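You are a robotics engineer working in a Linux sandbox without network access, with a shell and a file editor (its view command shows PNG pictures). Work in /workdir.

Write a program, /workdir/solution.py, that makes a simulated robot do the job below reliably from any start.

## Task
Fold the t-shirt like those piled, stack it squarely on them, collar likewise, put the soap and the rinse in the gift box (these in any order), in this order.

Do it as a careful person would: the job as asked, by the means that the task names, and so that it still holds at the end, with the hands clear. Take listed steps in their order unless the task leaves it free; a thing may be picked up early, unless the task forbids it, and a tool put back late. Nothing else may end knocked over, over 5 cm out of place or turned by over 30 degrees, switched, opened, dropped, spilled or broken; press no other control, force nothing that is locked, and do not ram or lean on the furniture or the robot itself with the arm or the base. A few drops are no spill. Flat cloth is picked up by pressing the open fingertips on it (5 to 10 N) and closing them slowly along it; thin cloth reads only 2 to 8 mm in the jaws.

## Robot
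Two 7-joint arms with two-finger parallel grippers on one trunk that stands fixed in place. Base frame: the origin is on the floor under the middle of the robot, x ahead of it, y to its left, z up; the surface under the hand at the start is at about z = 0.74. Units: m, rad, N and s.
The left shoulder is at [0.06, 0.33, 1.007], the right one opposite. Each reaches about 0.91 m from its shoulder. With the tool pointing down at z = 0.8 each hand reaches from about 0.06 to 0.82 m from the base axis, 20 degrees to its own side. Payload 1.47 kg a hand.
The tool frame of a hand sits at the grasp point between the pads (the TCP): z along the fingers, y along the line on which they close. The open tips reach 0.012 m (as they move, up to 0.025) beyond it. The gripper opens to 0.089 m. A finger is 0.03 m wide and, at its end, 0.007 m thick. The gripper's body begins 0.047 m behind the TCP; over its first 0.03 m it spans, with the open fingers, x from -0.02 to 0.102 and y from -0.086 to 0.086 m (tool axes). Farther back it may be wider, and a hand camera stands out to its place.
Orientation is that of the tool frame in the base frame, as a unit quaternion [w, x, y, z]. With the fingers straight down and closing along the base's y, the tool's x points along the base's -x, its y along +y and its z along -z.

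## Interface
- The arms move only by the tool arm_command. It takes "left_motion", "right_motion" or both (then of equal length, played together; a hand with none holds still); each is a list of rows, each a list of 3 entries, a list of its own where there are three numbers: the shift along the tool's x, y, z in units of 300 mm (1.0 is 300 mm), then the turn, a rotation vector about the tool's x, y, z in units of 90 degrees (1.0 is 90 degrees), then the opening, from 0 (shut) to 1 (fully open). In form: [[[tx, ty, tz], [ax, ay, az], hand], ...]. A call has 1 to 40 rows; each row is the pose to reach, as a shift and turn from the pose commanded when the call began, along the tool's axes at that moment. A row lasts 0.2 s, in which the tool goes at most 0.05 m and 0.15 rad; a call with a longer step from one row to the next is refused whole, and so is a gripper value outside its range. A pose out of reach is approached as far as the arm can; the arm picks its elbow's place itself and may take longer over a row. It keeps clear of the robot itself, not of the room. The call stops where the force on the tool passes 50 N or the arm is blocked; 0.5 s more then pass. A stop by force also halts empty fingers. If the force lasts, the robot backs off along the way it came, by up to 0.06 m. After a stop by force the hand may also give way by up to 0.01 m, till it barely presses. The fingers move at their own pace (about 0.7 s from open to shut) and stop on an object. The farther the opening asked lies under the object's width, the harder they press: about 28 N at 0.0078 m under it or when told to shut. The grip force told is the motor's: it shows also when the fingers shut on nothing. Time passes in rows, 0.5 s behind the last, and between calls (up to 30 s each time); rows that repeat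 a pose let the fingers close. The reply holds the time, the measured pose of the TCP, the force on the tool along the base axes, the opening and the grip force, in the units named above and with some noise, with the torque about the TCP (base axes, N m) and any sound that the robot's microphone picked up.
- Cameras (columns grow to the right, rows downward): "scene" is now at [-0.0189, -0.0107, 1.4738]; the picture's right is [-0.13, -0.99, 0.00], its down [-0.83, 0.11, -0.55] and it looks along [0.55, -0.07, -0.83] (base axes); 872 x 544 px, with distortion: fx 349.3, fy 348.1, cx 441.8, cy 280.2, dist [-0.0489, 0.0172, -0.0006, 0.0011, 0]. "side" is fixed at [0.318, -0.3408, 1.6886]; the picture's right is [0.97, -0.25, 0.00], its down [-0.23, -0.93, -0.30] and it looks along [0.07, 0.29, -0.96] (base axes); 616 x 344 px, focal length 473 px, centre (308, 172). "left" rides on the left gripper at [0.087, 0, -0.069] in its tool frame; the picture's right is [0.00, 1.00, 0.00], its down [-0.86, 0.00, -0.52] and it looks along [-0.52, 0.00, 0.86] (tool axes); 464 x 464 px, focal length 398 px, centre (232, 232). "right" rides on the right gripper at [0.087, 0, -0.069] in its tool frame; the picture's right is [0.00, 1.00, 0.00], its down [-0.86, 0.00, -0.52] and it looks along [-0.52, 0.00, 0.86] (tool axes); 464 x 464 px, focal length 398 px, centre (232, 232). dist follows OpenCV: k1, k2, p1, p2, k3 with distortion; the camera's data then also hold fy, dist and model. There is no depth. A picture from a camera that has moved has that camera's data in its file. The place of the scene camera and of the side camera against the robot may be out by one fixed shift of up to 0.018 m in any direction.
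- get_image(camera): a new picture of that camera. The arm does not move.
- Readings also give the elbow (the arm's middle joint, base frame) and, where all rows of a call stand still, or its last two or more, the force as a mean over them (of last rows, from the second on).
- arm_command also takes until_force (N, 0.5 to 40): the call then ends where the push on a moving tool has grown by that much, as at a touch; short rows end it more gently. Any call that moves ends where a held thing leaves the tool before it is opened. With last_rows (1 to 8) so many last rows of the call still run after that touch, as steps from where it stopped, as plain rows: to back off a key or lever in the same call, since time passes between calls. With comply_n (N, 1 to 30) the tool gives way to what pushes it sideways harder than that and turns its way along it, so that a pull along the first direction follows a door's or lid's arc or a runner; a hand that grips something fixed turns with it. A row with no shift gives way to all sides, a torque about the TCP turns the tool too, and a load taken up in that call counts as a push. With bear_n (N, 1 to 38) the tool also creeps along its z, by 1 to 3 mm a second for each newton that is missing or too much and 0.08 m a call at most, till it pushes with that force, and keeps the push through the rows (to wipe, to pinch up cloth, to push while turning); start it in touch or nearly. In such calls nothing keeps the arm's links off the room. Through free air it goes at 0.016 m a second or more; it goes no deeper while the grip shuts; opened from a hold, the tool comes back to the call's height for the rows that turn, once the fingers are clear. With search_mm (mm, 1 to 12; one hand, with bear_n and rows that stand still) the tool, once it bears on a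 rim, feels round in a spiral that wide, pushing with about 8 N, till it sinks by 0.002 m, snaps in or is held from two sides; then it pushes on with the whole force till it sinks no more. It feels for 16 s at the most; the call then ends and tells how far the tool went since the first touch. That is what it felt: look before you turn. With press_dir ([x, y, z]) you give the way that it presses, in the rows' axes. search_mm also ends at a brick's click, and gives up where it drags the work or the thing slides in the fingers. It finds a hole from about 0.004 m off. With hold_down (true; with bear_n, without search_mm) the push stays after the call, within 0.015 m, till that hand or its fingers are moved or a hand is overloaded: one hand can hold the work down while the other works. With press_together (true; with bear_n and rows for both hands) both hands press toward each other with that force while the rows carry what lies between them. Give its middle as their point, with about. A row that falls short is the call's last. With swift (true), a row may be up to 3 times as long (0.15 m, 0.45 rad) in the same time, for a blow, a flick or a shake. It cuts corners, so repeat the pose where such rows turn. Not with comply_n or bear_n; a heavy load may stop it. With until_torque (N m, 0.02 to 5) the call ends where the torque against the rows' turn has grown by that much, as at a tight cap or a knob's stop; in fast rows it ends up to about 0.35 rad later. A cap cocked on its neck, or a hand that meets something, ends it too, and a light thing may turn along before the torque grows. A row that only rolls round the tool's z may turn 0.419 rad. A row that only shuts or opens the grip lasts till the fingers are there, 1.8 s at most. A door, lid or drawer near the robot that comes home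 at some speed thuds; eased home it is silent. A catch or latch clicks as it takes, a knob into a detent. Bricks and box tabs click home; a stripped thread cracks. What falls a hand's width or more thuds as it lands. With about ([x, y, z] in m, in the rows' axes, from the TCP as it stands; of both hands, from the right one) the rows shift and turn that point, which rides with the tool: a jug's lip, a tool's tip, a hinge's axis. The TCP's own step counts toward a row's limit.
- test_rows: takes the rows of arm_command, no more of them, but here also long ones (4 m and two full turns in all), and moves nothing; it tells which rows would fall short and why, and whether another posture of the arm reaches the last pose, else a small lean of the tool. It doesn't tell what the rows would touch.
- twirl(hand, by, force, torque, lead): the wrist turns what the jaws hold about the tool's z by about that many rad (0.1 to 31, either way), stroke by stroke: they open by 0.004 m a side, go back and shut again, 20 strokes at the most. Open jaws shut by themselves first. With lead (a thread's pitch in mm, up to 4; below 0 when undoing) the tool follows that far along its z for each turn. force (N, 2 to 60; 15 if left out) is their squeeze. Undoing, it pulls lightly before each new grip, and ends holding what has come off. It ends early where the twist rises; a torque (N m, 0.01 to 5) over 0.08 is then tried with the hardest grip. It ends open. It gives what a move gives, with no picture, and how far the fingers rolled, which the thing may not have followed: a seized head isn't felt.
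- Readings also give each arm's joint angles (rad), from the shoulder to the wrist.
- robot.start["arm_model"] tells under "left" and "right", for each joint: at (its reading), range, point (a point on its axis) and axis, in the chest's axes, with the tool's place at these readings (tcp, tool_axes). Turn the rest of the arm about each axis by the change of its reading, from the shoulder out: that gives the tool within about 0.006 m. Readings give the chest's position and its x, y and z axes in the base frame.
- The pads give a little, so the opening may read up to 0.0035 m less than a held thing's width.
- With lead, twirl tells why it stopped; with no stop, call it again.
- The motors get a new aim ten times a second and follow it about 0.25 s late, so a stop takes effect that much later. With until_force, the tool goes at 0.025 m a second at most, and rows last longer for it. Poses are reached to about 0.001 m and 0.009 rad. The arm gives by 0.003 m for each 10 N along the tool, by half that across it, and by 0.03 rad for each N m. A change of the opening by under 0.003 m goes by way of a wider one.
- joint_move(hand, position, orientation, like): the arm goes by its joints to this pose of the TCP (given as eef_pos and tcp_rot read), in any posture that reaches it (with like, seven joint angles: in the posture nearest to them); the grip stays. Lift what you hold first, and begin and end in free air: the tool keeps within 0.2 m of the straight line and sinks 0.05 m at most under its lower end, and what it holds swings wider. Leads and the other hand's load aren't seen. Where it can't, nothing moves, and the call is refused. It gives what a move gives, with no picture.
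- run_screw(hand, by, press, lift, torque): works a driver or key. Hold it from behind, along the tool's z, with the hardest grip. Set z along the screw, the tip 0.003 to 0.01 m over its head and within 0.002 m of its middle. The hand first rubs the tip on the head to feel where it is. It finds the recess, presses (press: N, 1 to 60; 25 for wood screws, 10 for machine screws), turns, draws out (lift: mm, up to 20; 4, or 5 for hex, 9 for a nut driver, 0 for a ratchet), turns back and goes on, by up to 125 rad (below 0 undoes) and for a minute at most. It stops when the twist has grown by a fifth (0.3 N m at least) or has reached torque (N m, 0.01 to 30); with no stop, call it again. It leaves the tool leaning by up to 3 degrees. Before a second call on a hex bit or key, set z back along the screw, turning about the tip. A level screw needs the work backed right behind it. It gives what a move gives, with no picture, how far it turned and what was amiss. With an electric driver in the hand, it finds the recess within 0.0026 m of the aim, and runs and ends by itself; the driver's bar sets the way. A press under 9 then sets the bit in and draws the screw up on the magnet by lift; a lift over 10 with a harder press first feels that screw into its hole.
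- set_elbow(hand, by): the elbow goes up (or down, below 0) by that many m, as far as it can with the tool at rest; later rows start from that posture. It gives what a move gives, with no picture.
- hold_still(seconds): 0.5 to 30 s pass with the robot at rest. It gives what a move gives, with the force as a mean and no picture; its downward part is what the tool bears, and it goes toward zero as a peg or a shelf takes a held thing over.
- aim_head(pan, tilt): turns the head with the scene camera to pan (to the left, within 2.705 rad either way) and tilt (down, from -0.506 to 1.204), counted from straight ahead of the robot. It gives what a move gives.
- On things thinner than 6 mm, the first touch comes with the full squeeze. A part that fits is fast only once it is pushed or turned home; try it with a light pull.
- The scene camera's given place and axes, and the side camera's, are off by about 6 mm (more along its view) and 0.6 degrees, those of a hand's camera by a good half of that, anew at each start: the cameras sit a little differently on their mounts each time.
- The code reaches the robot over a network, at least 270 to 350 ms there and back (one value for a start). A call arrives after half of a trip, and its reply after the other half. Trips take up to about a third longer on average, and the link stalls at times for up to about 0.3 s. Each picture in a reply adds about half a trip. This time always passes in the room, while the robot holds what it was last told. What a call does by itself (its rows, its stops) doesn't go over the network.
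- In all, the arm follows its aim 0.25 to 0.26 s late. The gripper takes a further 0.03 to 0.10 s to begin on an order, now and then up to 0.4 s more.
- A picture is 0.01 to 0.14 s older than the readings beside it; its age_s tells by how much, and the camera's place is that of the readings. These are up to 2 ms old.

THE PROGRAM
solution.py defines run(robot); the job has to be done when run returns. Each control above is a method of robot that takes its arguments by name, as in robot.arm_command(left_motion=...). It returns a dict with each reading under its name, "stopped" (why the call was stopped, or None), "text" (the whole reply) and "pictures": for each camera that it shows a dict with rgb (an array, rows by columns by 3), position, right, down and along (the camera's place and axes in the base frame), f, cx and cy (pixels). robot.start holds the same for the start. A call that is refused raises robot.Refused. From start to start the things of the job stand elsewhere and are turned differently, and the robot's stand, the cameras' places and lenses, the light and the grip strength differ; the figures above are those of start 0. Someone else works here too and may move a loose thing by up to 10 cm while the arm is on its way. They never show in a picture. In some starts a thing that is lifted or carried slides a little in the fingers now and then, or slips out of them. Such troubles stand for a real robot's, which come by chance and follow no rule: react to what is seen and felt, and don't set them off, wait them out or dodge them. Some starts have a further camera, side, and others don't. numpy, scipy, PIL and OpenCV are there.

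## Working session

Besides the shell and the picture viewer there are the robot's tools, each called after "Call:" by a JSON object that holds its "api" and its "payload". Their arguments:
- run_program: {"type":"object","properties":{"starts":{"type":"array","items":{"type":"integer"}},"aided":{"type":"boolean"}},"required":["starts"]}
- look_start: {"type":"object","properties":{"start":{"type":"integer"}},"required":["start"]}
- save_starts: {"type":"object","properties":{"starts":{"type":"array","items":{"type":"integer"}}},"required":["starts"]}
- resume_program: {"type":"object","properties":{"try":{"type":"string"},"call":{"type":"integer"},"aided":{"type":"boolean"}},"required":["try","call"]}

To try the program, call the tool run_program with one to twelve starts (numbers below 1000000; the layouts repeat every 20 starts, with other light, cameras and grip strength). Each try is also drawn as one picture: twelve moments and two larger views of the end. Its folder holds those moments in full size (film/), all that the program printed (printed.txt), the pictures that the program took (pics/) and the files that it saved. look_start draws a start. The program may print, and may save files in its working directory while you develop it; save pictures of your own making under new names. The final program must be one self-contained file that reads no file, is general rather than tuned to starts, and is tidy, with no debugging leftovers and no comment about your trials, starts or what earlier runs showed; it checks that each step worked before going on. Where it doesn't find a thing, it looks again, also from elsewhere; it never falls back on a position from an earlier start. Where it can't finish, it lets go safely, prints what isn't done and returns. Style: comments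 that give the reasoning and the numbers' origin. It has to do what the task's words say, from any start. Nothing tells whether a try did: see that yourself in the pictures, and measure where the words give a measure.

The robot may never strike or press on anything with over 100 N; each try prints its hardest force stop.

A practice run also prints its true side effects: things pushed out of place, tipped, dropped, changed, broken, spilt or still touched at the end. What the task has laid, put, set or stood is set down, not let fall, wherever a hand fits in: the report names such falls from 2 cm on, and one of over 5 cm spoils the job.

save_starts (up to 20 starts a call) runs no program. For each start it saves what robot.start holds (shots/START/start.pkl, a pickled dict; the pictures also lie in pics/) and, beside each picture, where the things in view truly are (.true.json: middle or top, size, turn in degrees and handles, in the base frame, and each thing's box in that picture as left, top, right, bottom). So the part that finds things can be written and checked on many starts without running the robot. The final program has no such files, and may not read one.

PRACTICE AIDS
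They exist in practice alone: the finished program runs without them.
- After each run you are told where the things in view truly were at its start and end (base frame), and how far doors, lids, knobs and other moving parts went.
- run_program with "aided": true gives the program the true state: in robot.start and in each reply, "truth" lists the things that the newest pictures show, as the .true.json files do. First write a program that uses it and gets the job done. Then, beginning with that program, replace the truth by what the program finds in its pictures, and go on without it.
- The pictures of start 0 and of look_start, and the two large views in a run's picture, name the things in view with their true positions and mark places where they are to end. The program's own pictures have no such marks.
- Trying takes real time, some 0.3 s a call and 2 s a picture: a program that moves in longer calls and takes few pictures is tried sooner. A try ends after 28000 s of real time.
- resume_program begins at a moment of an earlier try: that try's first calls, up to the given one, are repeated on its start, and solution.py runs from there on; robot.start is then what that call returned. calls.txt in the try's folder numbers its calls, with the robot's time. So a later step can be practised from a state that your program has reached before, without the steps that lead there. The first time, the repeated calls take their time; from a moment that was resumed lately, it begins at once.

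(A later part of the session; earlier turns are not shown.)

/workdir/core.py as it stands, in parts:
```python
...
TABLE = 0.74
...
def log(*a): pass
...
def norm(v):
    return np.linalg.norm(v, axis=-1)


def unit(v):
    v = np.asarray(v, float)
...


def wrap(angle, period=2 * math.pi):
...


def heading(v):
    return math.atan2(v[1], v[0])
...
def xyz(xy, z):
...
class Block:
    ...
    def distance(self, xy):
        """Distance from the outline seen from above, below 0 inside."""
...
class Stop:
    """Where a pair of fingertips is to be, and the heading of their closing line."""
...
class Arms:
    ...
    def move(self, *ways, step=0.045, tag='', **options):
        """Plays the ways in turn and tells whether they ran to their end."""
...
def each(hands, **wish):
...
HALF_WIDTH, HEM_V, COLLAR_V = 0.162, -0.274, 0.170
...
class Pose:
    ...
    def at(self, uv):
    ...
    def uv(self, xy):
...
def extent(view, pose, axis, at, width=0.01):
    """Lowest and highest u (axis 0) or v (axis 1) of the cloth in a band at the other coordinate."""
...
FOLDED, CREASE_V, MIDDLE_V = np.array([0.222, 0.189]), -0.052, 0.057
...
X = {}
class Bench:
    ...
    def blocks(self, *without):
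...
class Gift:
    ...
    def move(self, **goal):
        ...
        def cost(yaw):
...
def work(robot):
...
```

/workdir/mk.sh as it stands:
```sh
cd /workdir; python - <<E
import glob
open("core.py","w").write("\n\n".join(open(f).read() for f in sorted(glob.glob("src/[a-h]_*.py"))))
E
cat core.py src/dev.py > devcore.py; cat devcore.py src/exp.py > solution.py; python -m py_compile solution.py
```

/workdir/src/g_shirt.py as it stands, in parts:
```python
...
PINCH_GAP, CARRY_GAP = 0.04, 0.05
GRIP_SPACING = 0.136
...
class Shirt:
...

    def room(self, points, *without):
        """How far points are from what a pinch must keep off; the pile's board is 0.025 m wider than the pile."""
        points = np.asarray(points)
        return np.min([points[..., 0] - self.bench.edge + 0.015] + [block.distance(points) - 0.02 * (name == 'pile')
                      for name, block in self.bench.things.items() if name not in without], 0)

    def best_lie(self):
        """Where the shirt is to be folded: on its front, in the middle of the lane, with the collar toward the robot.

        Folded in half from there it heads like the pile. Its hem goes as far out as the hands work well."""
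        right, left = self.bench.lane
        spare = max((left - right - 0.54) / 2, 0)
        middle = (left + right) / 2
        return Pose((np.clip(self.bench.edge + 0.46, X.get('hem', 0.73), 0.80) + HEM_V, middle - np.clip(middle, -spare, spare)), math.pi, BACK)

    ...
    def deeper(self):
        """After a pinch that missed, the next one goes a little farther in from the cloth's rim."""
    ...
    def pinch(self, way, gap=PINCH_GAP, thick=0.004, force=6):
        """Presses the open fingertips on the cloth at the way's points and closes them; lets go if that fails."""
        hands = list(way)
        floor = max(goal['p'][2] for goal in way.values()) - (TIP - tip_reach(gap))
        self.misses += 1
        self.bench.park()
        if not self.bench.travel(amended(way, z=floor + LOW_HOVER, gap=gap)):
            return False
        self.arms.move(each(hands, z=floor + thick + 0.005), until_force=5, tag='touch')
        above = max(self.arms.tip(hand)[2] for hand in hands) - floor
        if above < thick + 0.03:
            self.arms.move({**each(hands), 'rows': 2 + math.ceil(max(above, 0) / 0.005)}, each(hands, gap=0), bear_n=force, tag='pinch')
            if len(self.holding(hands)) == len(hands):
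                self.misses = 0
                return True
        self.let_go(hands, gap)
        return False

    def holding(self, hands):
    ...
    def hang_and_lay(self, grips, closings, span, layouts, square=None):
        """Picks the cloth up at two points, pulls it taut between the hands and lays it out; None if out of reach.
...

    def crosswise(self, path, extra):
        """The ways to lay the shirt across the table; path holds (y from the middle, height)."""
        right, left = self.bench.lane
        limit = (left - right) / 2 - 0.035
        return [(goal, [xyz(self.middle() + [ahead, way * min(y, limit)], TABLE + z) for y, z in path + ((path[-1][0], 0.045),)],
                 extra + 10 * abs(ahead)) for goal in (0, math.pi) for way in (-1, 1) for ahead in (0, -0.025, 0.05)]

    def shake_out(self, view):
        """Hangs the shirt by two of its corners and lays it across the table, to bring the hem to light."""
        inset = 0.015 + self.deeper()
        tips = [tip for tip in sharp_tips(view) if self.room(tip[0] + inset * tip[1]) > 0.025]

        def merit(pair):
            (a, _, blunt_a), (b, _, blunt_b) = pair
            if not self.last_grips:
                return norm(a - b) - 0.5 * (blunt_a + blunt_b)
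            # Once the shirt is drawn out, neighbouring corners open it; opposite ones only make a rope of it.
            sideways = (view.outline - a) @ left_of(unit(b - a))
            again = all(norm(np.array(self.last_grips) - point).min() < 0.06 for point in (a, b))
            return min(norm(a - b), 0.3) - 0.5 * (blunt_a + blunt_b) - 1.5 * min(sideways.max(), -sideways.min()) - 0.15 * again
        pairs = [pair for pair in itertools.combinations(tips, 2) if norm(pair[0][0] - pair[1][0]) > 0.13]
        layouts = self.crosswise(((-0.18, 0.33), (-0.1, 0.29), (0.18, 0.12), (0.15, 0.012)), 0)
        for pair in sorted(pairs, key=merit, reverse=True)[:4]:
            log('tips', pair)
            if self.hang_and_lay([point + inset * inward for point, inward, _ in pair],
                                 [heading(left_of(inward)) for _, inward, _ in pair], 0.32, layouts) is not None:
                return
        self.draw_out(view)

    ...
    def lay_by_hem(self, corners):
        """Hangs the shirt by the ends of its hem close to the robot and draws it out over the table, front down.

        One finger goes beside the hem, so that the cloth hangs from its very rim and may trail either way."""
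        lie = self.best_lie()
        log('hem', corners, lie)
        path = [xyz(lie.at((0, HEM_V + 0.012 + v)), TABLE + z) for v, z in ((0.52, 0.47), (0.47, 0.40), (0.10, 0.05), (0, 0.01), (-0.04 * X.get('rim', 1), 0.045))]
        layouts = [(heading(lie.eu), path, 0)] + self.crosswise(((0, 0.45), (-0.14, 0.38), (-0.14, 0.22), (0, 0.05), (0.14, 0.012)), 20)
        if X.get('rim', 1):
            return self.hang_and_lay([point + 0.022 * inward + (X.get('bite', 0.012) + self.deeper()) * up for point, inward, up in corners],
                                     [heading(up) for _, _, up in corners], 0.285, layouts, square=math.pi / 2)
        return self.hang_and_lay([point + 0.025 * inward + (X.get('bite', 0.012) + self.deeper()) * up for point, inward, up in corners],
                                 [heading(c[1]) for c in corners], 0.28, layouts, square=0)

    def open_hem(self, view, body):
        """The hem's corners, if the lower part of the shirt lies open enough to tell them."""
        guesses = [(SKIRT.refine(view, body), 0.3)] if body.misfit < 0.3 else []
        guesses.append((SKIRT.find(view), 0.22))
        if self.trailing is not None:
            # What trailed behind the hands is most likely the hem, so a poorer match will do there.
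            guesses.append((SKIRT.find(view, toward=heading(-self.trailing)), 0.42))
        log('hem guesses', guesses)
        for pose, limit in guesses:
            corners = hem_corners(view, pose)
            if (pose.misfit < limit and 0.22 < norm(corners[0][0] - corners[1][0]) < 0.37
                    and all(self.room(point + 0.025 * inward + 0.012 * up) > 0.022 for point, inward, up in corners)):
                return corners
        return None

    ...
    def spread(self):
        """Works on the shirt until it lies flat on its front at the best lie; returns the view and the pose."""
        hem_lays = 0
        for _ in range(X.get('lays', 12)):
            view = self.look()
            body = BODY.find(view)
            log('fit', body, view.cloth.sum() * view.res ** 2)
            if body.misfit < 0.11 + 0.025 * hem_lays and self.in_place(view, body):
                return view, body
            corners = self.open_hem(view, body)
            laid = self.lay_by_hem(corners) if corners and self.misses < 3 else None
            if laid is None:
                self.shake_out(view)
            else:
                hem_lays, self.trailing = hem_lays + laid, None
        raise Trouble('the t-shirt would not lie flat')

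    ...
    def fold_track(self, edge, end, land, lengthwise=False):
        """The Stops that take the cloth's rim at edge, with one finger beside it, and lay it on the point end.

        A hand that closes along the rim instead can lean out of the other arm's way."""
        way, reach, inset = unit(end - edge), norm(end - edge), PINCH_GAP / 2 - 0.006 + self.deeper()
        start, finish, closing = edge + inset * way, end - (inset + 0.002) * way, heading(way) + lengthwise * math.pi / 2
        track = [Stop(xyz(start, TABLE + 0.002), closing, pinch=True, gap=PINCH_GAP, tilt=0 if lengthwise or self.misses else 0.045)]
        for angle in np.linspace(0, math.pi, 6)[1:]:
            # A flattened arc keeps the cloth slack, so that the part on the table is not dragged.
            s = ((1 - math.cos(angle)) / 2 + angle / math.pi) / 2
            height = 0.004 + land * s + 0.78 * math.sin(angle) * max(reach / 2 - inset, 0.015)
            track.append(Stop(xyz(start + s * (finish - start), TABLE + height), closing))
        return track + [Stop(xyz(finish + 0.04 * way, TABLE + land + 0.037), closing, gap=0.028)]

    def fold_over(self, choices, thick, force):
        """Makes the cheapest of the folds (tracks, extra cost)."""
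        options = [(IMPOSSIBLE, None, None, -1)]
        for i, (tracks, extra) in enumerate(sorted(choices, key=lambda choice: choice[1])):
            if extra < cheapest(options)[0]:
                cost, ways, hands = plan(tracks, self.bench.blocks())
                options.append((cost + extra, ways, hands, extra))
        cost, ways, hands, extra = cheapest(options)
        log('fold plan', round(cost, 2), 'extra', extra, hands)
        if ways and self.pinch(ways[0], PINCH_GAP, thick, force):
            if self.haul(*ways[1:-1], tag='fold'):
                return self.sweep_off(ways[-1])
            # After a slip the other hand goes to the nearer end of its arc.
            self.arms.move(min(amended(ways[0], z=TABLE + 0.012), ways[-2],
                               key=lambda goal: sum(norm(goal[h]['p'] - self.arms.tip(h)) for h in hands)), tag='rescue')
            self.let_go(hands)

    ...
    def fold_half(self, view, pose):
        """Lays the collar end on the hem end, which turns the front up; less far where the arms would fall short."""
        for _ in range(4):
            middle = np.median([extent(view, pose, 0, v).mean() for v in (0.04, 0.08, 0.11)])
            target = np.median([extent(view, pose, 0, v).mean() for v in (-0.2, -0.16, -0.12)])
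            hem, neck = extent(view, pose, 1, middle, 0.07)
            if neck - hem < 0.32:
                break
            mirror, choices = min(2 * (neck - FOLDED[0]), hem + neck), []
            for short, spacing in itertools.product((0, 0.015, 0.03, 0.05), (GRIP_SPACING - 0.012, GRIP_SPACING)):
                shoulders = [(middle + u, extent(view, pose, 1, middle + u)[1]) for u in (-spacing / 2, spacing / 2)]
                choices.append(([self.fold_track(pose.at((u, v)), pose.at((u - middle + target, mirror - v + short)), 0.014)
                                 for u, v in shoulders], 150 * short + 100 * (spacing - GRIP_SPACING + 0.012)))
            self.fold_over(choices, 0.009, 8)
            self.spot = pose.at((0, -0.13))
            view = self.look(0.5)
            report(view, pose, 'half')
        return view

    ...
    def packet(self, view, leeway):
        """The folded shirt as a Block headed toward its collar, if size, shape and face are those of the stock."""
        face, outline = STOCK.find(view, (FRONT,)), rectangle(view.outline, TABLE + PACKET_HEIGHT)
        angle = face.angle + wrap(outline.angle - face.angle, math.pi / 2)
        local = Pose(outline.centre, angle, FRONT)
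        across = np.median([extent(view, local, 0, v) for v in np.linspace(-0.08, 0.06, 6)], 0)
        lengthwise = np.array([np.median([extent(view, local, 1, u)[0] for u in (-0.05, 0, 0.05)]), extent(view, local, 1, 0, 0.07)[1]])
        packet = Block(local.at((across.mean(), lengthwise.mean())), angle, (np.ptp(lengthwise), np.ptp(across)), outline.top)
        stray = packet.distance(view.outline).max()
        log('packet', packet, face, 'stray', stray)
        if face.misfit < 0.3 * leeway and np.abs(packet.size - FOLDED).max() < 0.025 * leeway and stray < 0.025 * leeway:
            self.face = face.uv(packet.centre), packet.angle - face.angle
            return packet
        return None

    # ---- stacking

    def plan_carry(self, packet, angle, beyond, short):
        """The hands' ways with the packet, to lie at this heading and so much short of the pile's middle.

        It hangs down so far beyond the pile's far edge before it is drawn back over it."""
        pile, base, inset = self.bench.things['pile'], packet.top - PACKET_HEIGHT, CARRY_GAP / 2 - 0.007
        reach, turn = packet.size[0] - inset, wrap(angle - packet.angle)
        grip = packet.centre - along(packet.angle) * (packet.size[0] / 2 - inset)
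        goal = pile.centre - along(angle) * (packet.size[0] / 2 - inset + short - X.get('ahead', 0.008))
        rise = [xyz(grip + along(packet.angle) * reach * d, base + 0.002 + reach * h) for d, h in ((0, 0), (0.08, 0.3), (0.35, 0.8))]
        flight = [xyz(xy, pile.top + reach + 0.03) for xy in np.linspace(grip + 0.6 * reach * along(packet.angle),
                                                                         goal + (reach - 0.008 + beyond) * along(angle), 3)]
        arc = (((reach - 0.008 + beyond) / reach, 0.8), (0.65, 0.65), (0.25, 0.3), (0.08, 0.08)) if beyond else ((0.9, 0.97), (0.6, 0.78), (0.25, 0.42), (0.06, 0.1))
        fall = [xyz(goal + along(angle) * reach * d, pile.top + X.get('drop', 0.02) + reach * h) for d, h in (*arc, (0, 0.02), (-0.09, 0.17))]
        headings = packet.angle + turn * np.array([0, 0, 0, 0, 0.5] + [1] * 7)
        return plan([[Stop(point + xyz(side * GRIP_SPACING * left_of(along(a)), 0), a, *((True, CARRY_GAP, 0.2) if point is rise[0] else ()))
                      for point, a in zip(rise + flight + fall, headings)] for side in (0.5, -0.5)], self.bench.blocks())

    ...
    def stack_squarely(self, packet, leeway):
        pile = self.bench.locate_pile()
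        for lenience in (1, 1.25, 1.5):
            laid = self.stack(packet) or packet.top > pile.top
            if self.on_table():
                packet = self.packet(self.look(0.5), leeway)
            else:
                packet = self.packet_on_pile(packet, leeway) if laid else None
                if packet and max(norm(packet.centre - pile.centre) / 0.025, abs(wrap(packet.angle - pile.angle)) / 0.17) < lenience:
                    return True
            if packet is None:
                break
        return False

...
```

```bash
cd /workdir; python - <<'E'
import re
p='src/g_shirt.py'; s=open(p).read()
def rep(a,b,n=1):
    global s
    assert s.count(a)==n,(a,s.count(a)); s=s.replace(a,b)
rep('''    def room(self, points, *without):
        """How far points are from what a pinch must keep off; the pile's board is 0.025 m wider than the pile."""
        points = np.asarray(points)
        return np.min([points[..., 0] - self.bench.edge + 0.015] + [block.distance(points) - 0.02 * (name == 'pile')
                      for name, block in self.bench.things.items() if name not in without], 0)
''','''    def room(self, points):
        """How far points are from the table's edge and the things on it, less the bulge of a finger's links."""
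        points = np.asarray(points)
        return np.min([points[..., 0] - self.bench.edge + 0.015] + [block.distance(points) - 0.02 for block in self.bench.blocks()], 0)
''')
rep("np.clip(self.bench.edge + 0.46, X.get('hem', 0.73), 0.80)","np.clip(self.bench.edge + 0.475, 0.72, 0.81)")
rep('''            self.arms.move({**each(hands), 'rows': 2 + math.ceil(max(above, 0) / 0.005)}, each(hands, gap=0), bear_n=force, tag='pinch')
            if len(self.holding(hands)) == len(hands):
''','''            press = {**each(hands), 'rows': 2 + math.ceil(max(above, 0) / 0.005)}
            if self.arms.move(press, each(hands, gap=0), bear_n=force, tag='pinch') and self.holding(hands) == hands:
''')
rep('''    def crosswise(self, path, extra):
        """The ways to lay the shirt across the table; path holds (y from the middle, height)."""
        right, left = self.bench.lane
        limit = (left - right) / 2 - 0.035
        return [(goal, [xyz(self.middle() + [ahead, way * min(y, limit)], TABLE + z) for y, z in path + ((path[-1][0], 0.045),)],
                 extra + 10 * abs(ahead)) for goal in (0, math.pi) for way in (-1, 1) for ahead in (0, -0.025, 0.05)]
''','''    def crosswise(self, path, extras):
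        """Layouts across the table. The path holds (y from the middle, height); extras maps (heading, side) to a cost."""
        limit = np.ptp(self.bench.lane) / 2 - 0.035
        return [(goal, [xyz(self.middle() + [ahead, side * min(y, limit)], TABLE + z) for y, z in path + ((path[-1][0], 0.045),)],
                 extra + 10 * abs(ahead)) for (goal, side), extra in extras.items() for ahead in (0, -0.025, 0.05)]
''')
rep("layouts = self.crosswise(((-0.18, 0.33), (-0.1, 0.29), (0.18, 0.12), (0.15, 0.012)), 0)",
    "layouts = self.crosswise(((-0.18, 0.33), (-0.1, 0.29), (0.18, 0.12), (0.15, 0.012)),\n                                 dict.fromkeys(itertools.product((0, math.pi), (-1, 1)), 0))")
a=s.index("        path = [xyz(lie.at((0, HEM_V + 0.012 + v))"); b=s.index("    def open_hem")
s=s[:a]+'''        path = [xyz(np.maximum(lie.at((0, HEM_V + 0.028 + v)), (0.195, -1)), TABLE + z)
                for v, z in ((0.52, 0.47), (0.47, 0.40), (0.10, 0.05), (0, 0.01), (-0.04, 0.045))]
        # If the arms would cross, a quarter turn comes first; it ends with the far corner on the side of the hand that needs it.
        layouts = [(heading(lie.eu), path, 0)] + self.crosswise(((0, 0.45), (-0.14, 0.38), (-0.14, 0.22), (0, 0.05), (0.14, 0.012)),
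                                                                {(0, 1): 20, (math.pi, -1): 20})
        return self.hang_and_lay([point + 0.022 * inward + (0.012 + self.deeper()) * up for point, inward, up in corners],
                                 [heading(up) for _, _, up in corners], 0.285, layouts, square=math.pi / 2)

'''+s[b:]
rep("X.get('lays', 12)","X.get('lays', 20)")
rep("heading(-self.trailing)), 0.42))","heading(-self.trailing)), 0.32))")
a=s.index("        way, reach, inset = unit(end - edge)"); b=s.index("    def fold_over")
s=s[:a]+'''        way, reach, inset = unit(end - edge), norm(end - edge), PINCH_GAP / 2 - 0.006 + self.deeper()
        travel = max(reach - 2 * inset - 0.002 - X.get('wrap', 0.06) * lengthwise, 0.4 * reach)
        start, closing = edge + inset * way, heading(way) + lengthwise * math.pi / 2
        track = [Stop(xyz(start, TABLE + 0.002), closing, pinch=True, gap=PINCH_GAP, tilt=0 if lengthwise or self.misses else 0.045)]
        for angle in np.linspace(0, math.pi, 6)[1:]:
            # A flattened arc keeps the cloth slack, so that the part on the table is not dragged.
            s = ((1 - math.cos(angle)) / 2 + angle / math.pi) / 2
            height = 0.004 + land * s + 0.39 * math.sin(angle) * max(travel, 0.03)
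            track.append(Stop(xyz(start + s * travel * way, TABLE + height), closing))
        return track + [Stop(track[-1].point + xyz(0.04 * way * (not lengthwise), 0.033), closing, gap=0.028)]

'''+s[b:]
rep('''            middle = np.median([extent(view, pose, 0, v).mean() for v in (0.04, 0.08, 0.11)])
''','''            across = np.median([extent(view, pose, 0, v) for v in (0.04, 0.08, 0.11)], 0)
            # The stiff collar slips from a pinch, so the hands grip beside it.
            middle, best = across.mean(), np.clip(np.ptp(across) - 0.045, 0.124, 0.15)
''')
rep("(0, 0.015, 0.03, 0.05), (GRIP_SPACING - 0.012, GRIP_SPACING))","(0, 0.015, 0.03, 0.05), (best, GRIP_SPACING))")
rep("150 * short + 100 * (spacing - GRIP_SPACING + 0.012)","150 * short + 1.5 * (spacing != best)")
rep('''        if face.misfit < 0.3 * leeway and np.abs(packet.size - FOLDED).max() < 0.025 * leeway and stray < 0.025 * leeway:
            self.face = face.uv(packet.centre), packet.angle - face.angle
            return packet
        return None
''','''        self.face = face.uv(packet.centre), packet.angle - face.angle
        log('face', self.face)
        flaws = (face.misfit / 0.3, *np.abs(packet.size - FOLDED) / 0.028, stray / 0.025, abs(self.face[0][0]) / 0.025, abs(self.face[1]) / 0.25)
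        return packet if max(flaws) < leeway else None
''')
rep('''        reach, turn = packet.size[0] - inset, wrap(angle - packet.angle)
''','''        reach, turn = packet.size[0] - 2 * inset, wrap(angle - packet.angle)
''')
rep("(packet.size[0] / 2 - inset + short - X.get('ahead', 0.008))","(packet.size[0] / 2 - 2 * inset + short - X.get('ahead', 0.008))")
rep("pile.top + reach + 0.03)","pile.top + reach + 0.045)")
rep("norm(packet.centre - pile.centre) / 0.025, abs(wrap(packet.angle - pile.angle)) / 0.17)","norm(packet.centre - pile.centre) / 0.03, abs(wrap(packet.angle - pile.angle)) / 0.2)")
open(p,'w').write(s)
E
grep -h "^face\|^packet\|^stacked" runs/012_*/log.txt | cut -c1-200 | head -40; grep -c "^moved" runs/01*/log.txt | grep -v ":0"
```

```text
packet Block([0.6657, 0.0479],2.8,[0.22, 0.18],0.758) Pose([0.6017, 0.0449],2.6,-1,misfit 0.094) stray 0.005335112327102182
stacked Pose([0.3952, 0.4027],20.6,-1,misfit 0.125) Block([0.4551, 0.4253],20.8,[0.22, 0.18],0.827) off [-0.029  0.001] -6.538803521671754 stray -0.0014118039019105771
stacked Pose([0.401, 0.4018],21.2,-1,misfit 0.135) Block([0.4607, 0.4249],21.3,[0.22, 0.18],0.827) off [-0.025 -0.002] -5.968728947498378 stray 0.003699254809271635
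packet Block([0.6587, 0.0127],351.5,[0.214, 0.16],0.758) Pose([0.6021, 0.0164],351.3,-1,misfit 0.152) stray 0.0033129360239752964
packet Block([0.6653, 0.0028],-7.0,[0.208, 0.18],0.758) Pose([0.5956, -0.0339],14.5,-1,misfit 0.304) stray 0.02098826054851738
stacked Pose([0.3672, 0.3745],11.7,-1,misfit 0.370) Block([0.4385, 0.4079],-9.7,[0.208, 0.18],0.824) off [-0.006 -0.014] -2.775536194826315 stray 0.0023136932673384902
packet Block([0.6899, 0.0395],-8.2,[0.228, 0.181],0.758) Pose([0.6287, 0.0426],-5.4,-1,misfit 0.090) stray 0.003299096106633731
stacked Pose([0.3558, 0.4312],346.7,-1,misfit 0.105) Block([0.416, 0.4198],343.9,[0.228, 0.181],0.826) off [-0.006  0.002] 0.7859133540111034 stray 0.013935322125623317
packet Block([0.6862, -0.0909],-2.2,[0.23, 0.176],0.758) Pose([0.6231, -0.0888],-1.7,-1,misfit 0.148) stray 0.016262010410978314
stacked Pose([0.465, 0.3184],-4.1,-1,misfit 0.104) Block([0.5279, 0.3136],-4.6,[0.23, 0.176],0.828) off [-0.009 -0.006] -4.136136520503102 stray 0.004041666159021587
packet Block([0.7351, -0.0375],10.3,[0.227, 0.212],0.758) Pose([0.6747, -0.0417],7.9,-1,misfit 0.092) stray 0.005098213334915419
stacked Pose([0.4797, 0.3316],17.3,-1,misfit 0.100) Block([0.5386, 0.3456],19.7,[0.227, 0.212],0.826) off [-0.012 -0.005] 0.2403287933900875 stray 0.005069289162806079
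packet Block([0.7106, -0.0445],351.9,[0.206, 0.168],0.758) Pose([0.6573, -0.0387],348.7,-1,misfit 0.210) stray 0.0039597975354862675
stacked Pose([0.3871, 0.3895],334.3,-1,misfit 0.119) Block([0.4373, 0.3706],337.5,[0.206, 0.168],0.831) off [0.    0.006] 0.6081702017561232 stray 0.006404267997311919
packet Block([0.6791, -0.1674],351.7,[0.213, 0.188],0.758) Pose([0.6222, -0.1601],350.3,-1,misfit 0.035) stray 0.004343972854549585
stacked Pose([0.4324, 0.2308],342.9,-1,misfit 0.093) Block([0.4879, 0.2163],344.3,[0.213, 0.188],0.827) off [-0.016 -0.003] -0.9388489552968164 stray 0.0028868760954593176
packet Block([0.6409, -0.1034],7.9,[0.208, 0.174],0.758) Pose([0.5761, -0.13],18.1,-1,misfit 0.201) stray 0.0050214406478013285
stacked Pose([0.3338, 0.2555],17.2,-1,misfit 0.197) Block([0.3989, 0.2812],7.0,[0.208, 0.174],0.827) off [-0.009 -0.   ] -4.207938278354367 stray 0.0008702707931846215
packet Block([0.6474, 0.0072],-6.3,[0.217, 0.156],0.758) Pose([0.5917, 0.009],0.1,-1,misfit 0.191) stray 0.028160067691575044
packet Block([0.6593, 0.0223],345.1,[0.226, 0.192],0.758) Pose([0.5994, 0.0378],344.6,-1,misfit 0.314) stray 0.011337178788570185
stacked Pose([0.3546, 0.3937],-0.1,-1,misfit 0.254) Block([0.4165, 0.3945],0.3,[0.226, 0.192],0.828) off [0.001 0.004] 4.11703345858639 stray 0.005195244120399317
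packet Block([0.6406, -0.039],0.0,[0.216, 0.161],0.758) Pose([0.5851, -0.0456],-0.9,-1,misfit 0.144) stray 0.00599999999999995
packet Block([0.6595, -0.0291],6.4,[0.235, 0.163],0.758) Pose([0.6048, -0.0535],18.4,-1,misfit 0.215) stray 0.0011612322190934637
stacked Pose([0.368, 0.2605],19.6,-1,misfit 0.314) Block([0.4222, 0.286],7.6,[0.235, 0.163],0.819) off [ 0.001 -0.028] 4.403087831727847 stray 0.009691011894083654
stacked Pose([0.3733, 0.3182],6.1,-1,misfit 0.263) Block([0.4319, 0.3304],-5.9,[0.235, 0.163],0.819) off [0.013 0.016] -9.087342222190847 stray 0.019320466594960325
packet Block([0.697, -0.1011],349.7,[0.224, 0.163],0.758) Pose([0.6361, -0.097],350.8,-1,misfit 0.111) stray 0.0050088156059683725
packet Block([0.6614, -0.0134],358.0,[0.216, 0.157],0.758) Pose([0.6043, -0.0131],353.2,-1,misfit 0.188) stray 0.00634106871682856
packet Block([0.6566, 0.0036],6.5,[0.21, 0.144],0.758) Pose([0.6018, 0.0012],0.0,-1,misfit 0.269) stray 0.0039413459560690145
packet Block([0.6056, -0.0017],-1.3,[0.213, 0.164],0.758) Pose([0.5495, -0.0148],5.5,-1,misfit 0.207) stray 0.012926762535125924
```

```bash
cd /workdir; sed -i 's|abs(self.face\[1\]) / 0.25)|abs(self.face[1]) / 0.2)|' src/g_shirt.py; cat > src/exp.py <<E
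def run(robot):
    X.update(limit=2400)
    V = N // 20
    if V == 20: X.update(lengthwise=1000)
    work(robot)
E
sh mk.sh; time python fake.py 2>&1 | tail -5; grep -c . /tmp/f/log.txt; grep "plan" /tmp/f/log.txt | cut -c1-150
```

```text
  ret = ret.dtype.type(ret / rcount)
the t-shirt would not come to lie folded on the pile
False
False
True
189
lay plan [np.float64(0.3), np.float64(0.4), np.float64(0.7), np.float64(0.5), np.float64(0.6), np.float64(0.6), np.float64(0.9), np.float64(0.8)]
lay plan [np.float64(1.3)]
fold plan 3.51 extra 2 ('right', 'left')
fold plan 2.68 extra 1.0 ('right', 'left')
fold plan 0.7 extra 0.0 ('right', 'left')
carry plan 3.89 ('left', 'right') (0.03, 0, 0)
carry plan 3.9 ('left', 'right') (0.03, 0, 0)
real	0m11.866s
user	0m11.612s
sys	0m0.211s
```

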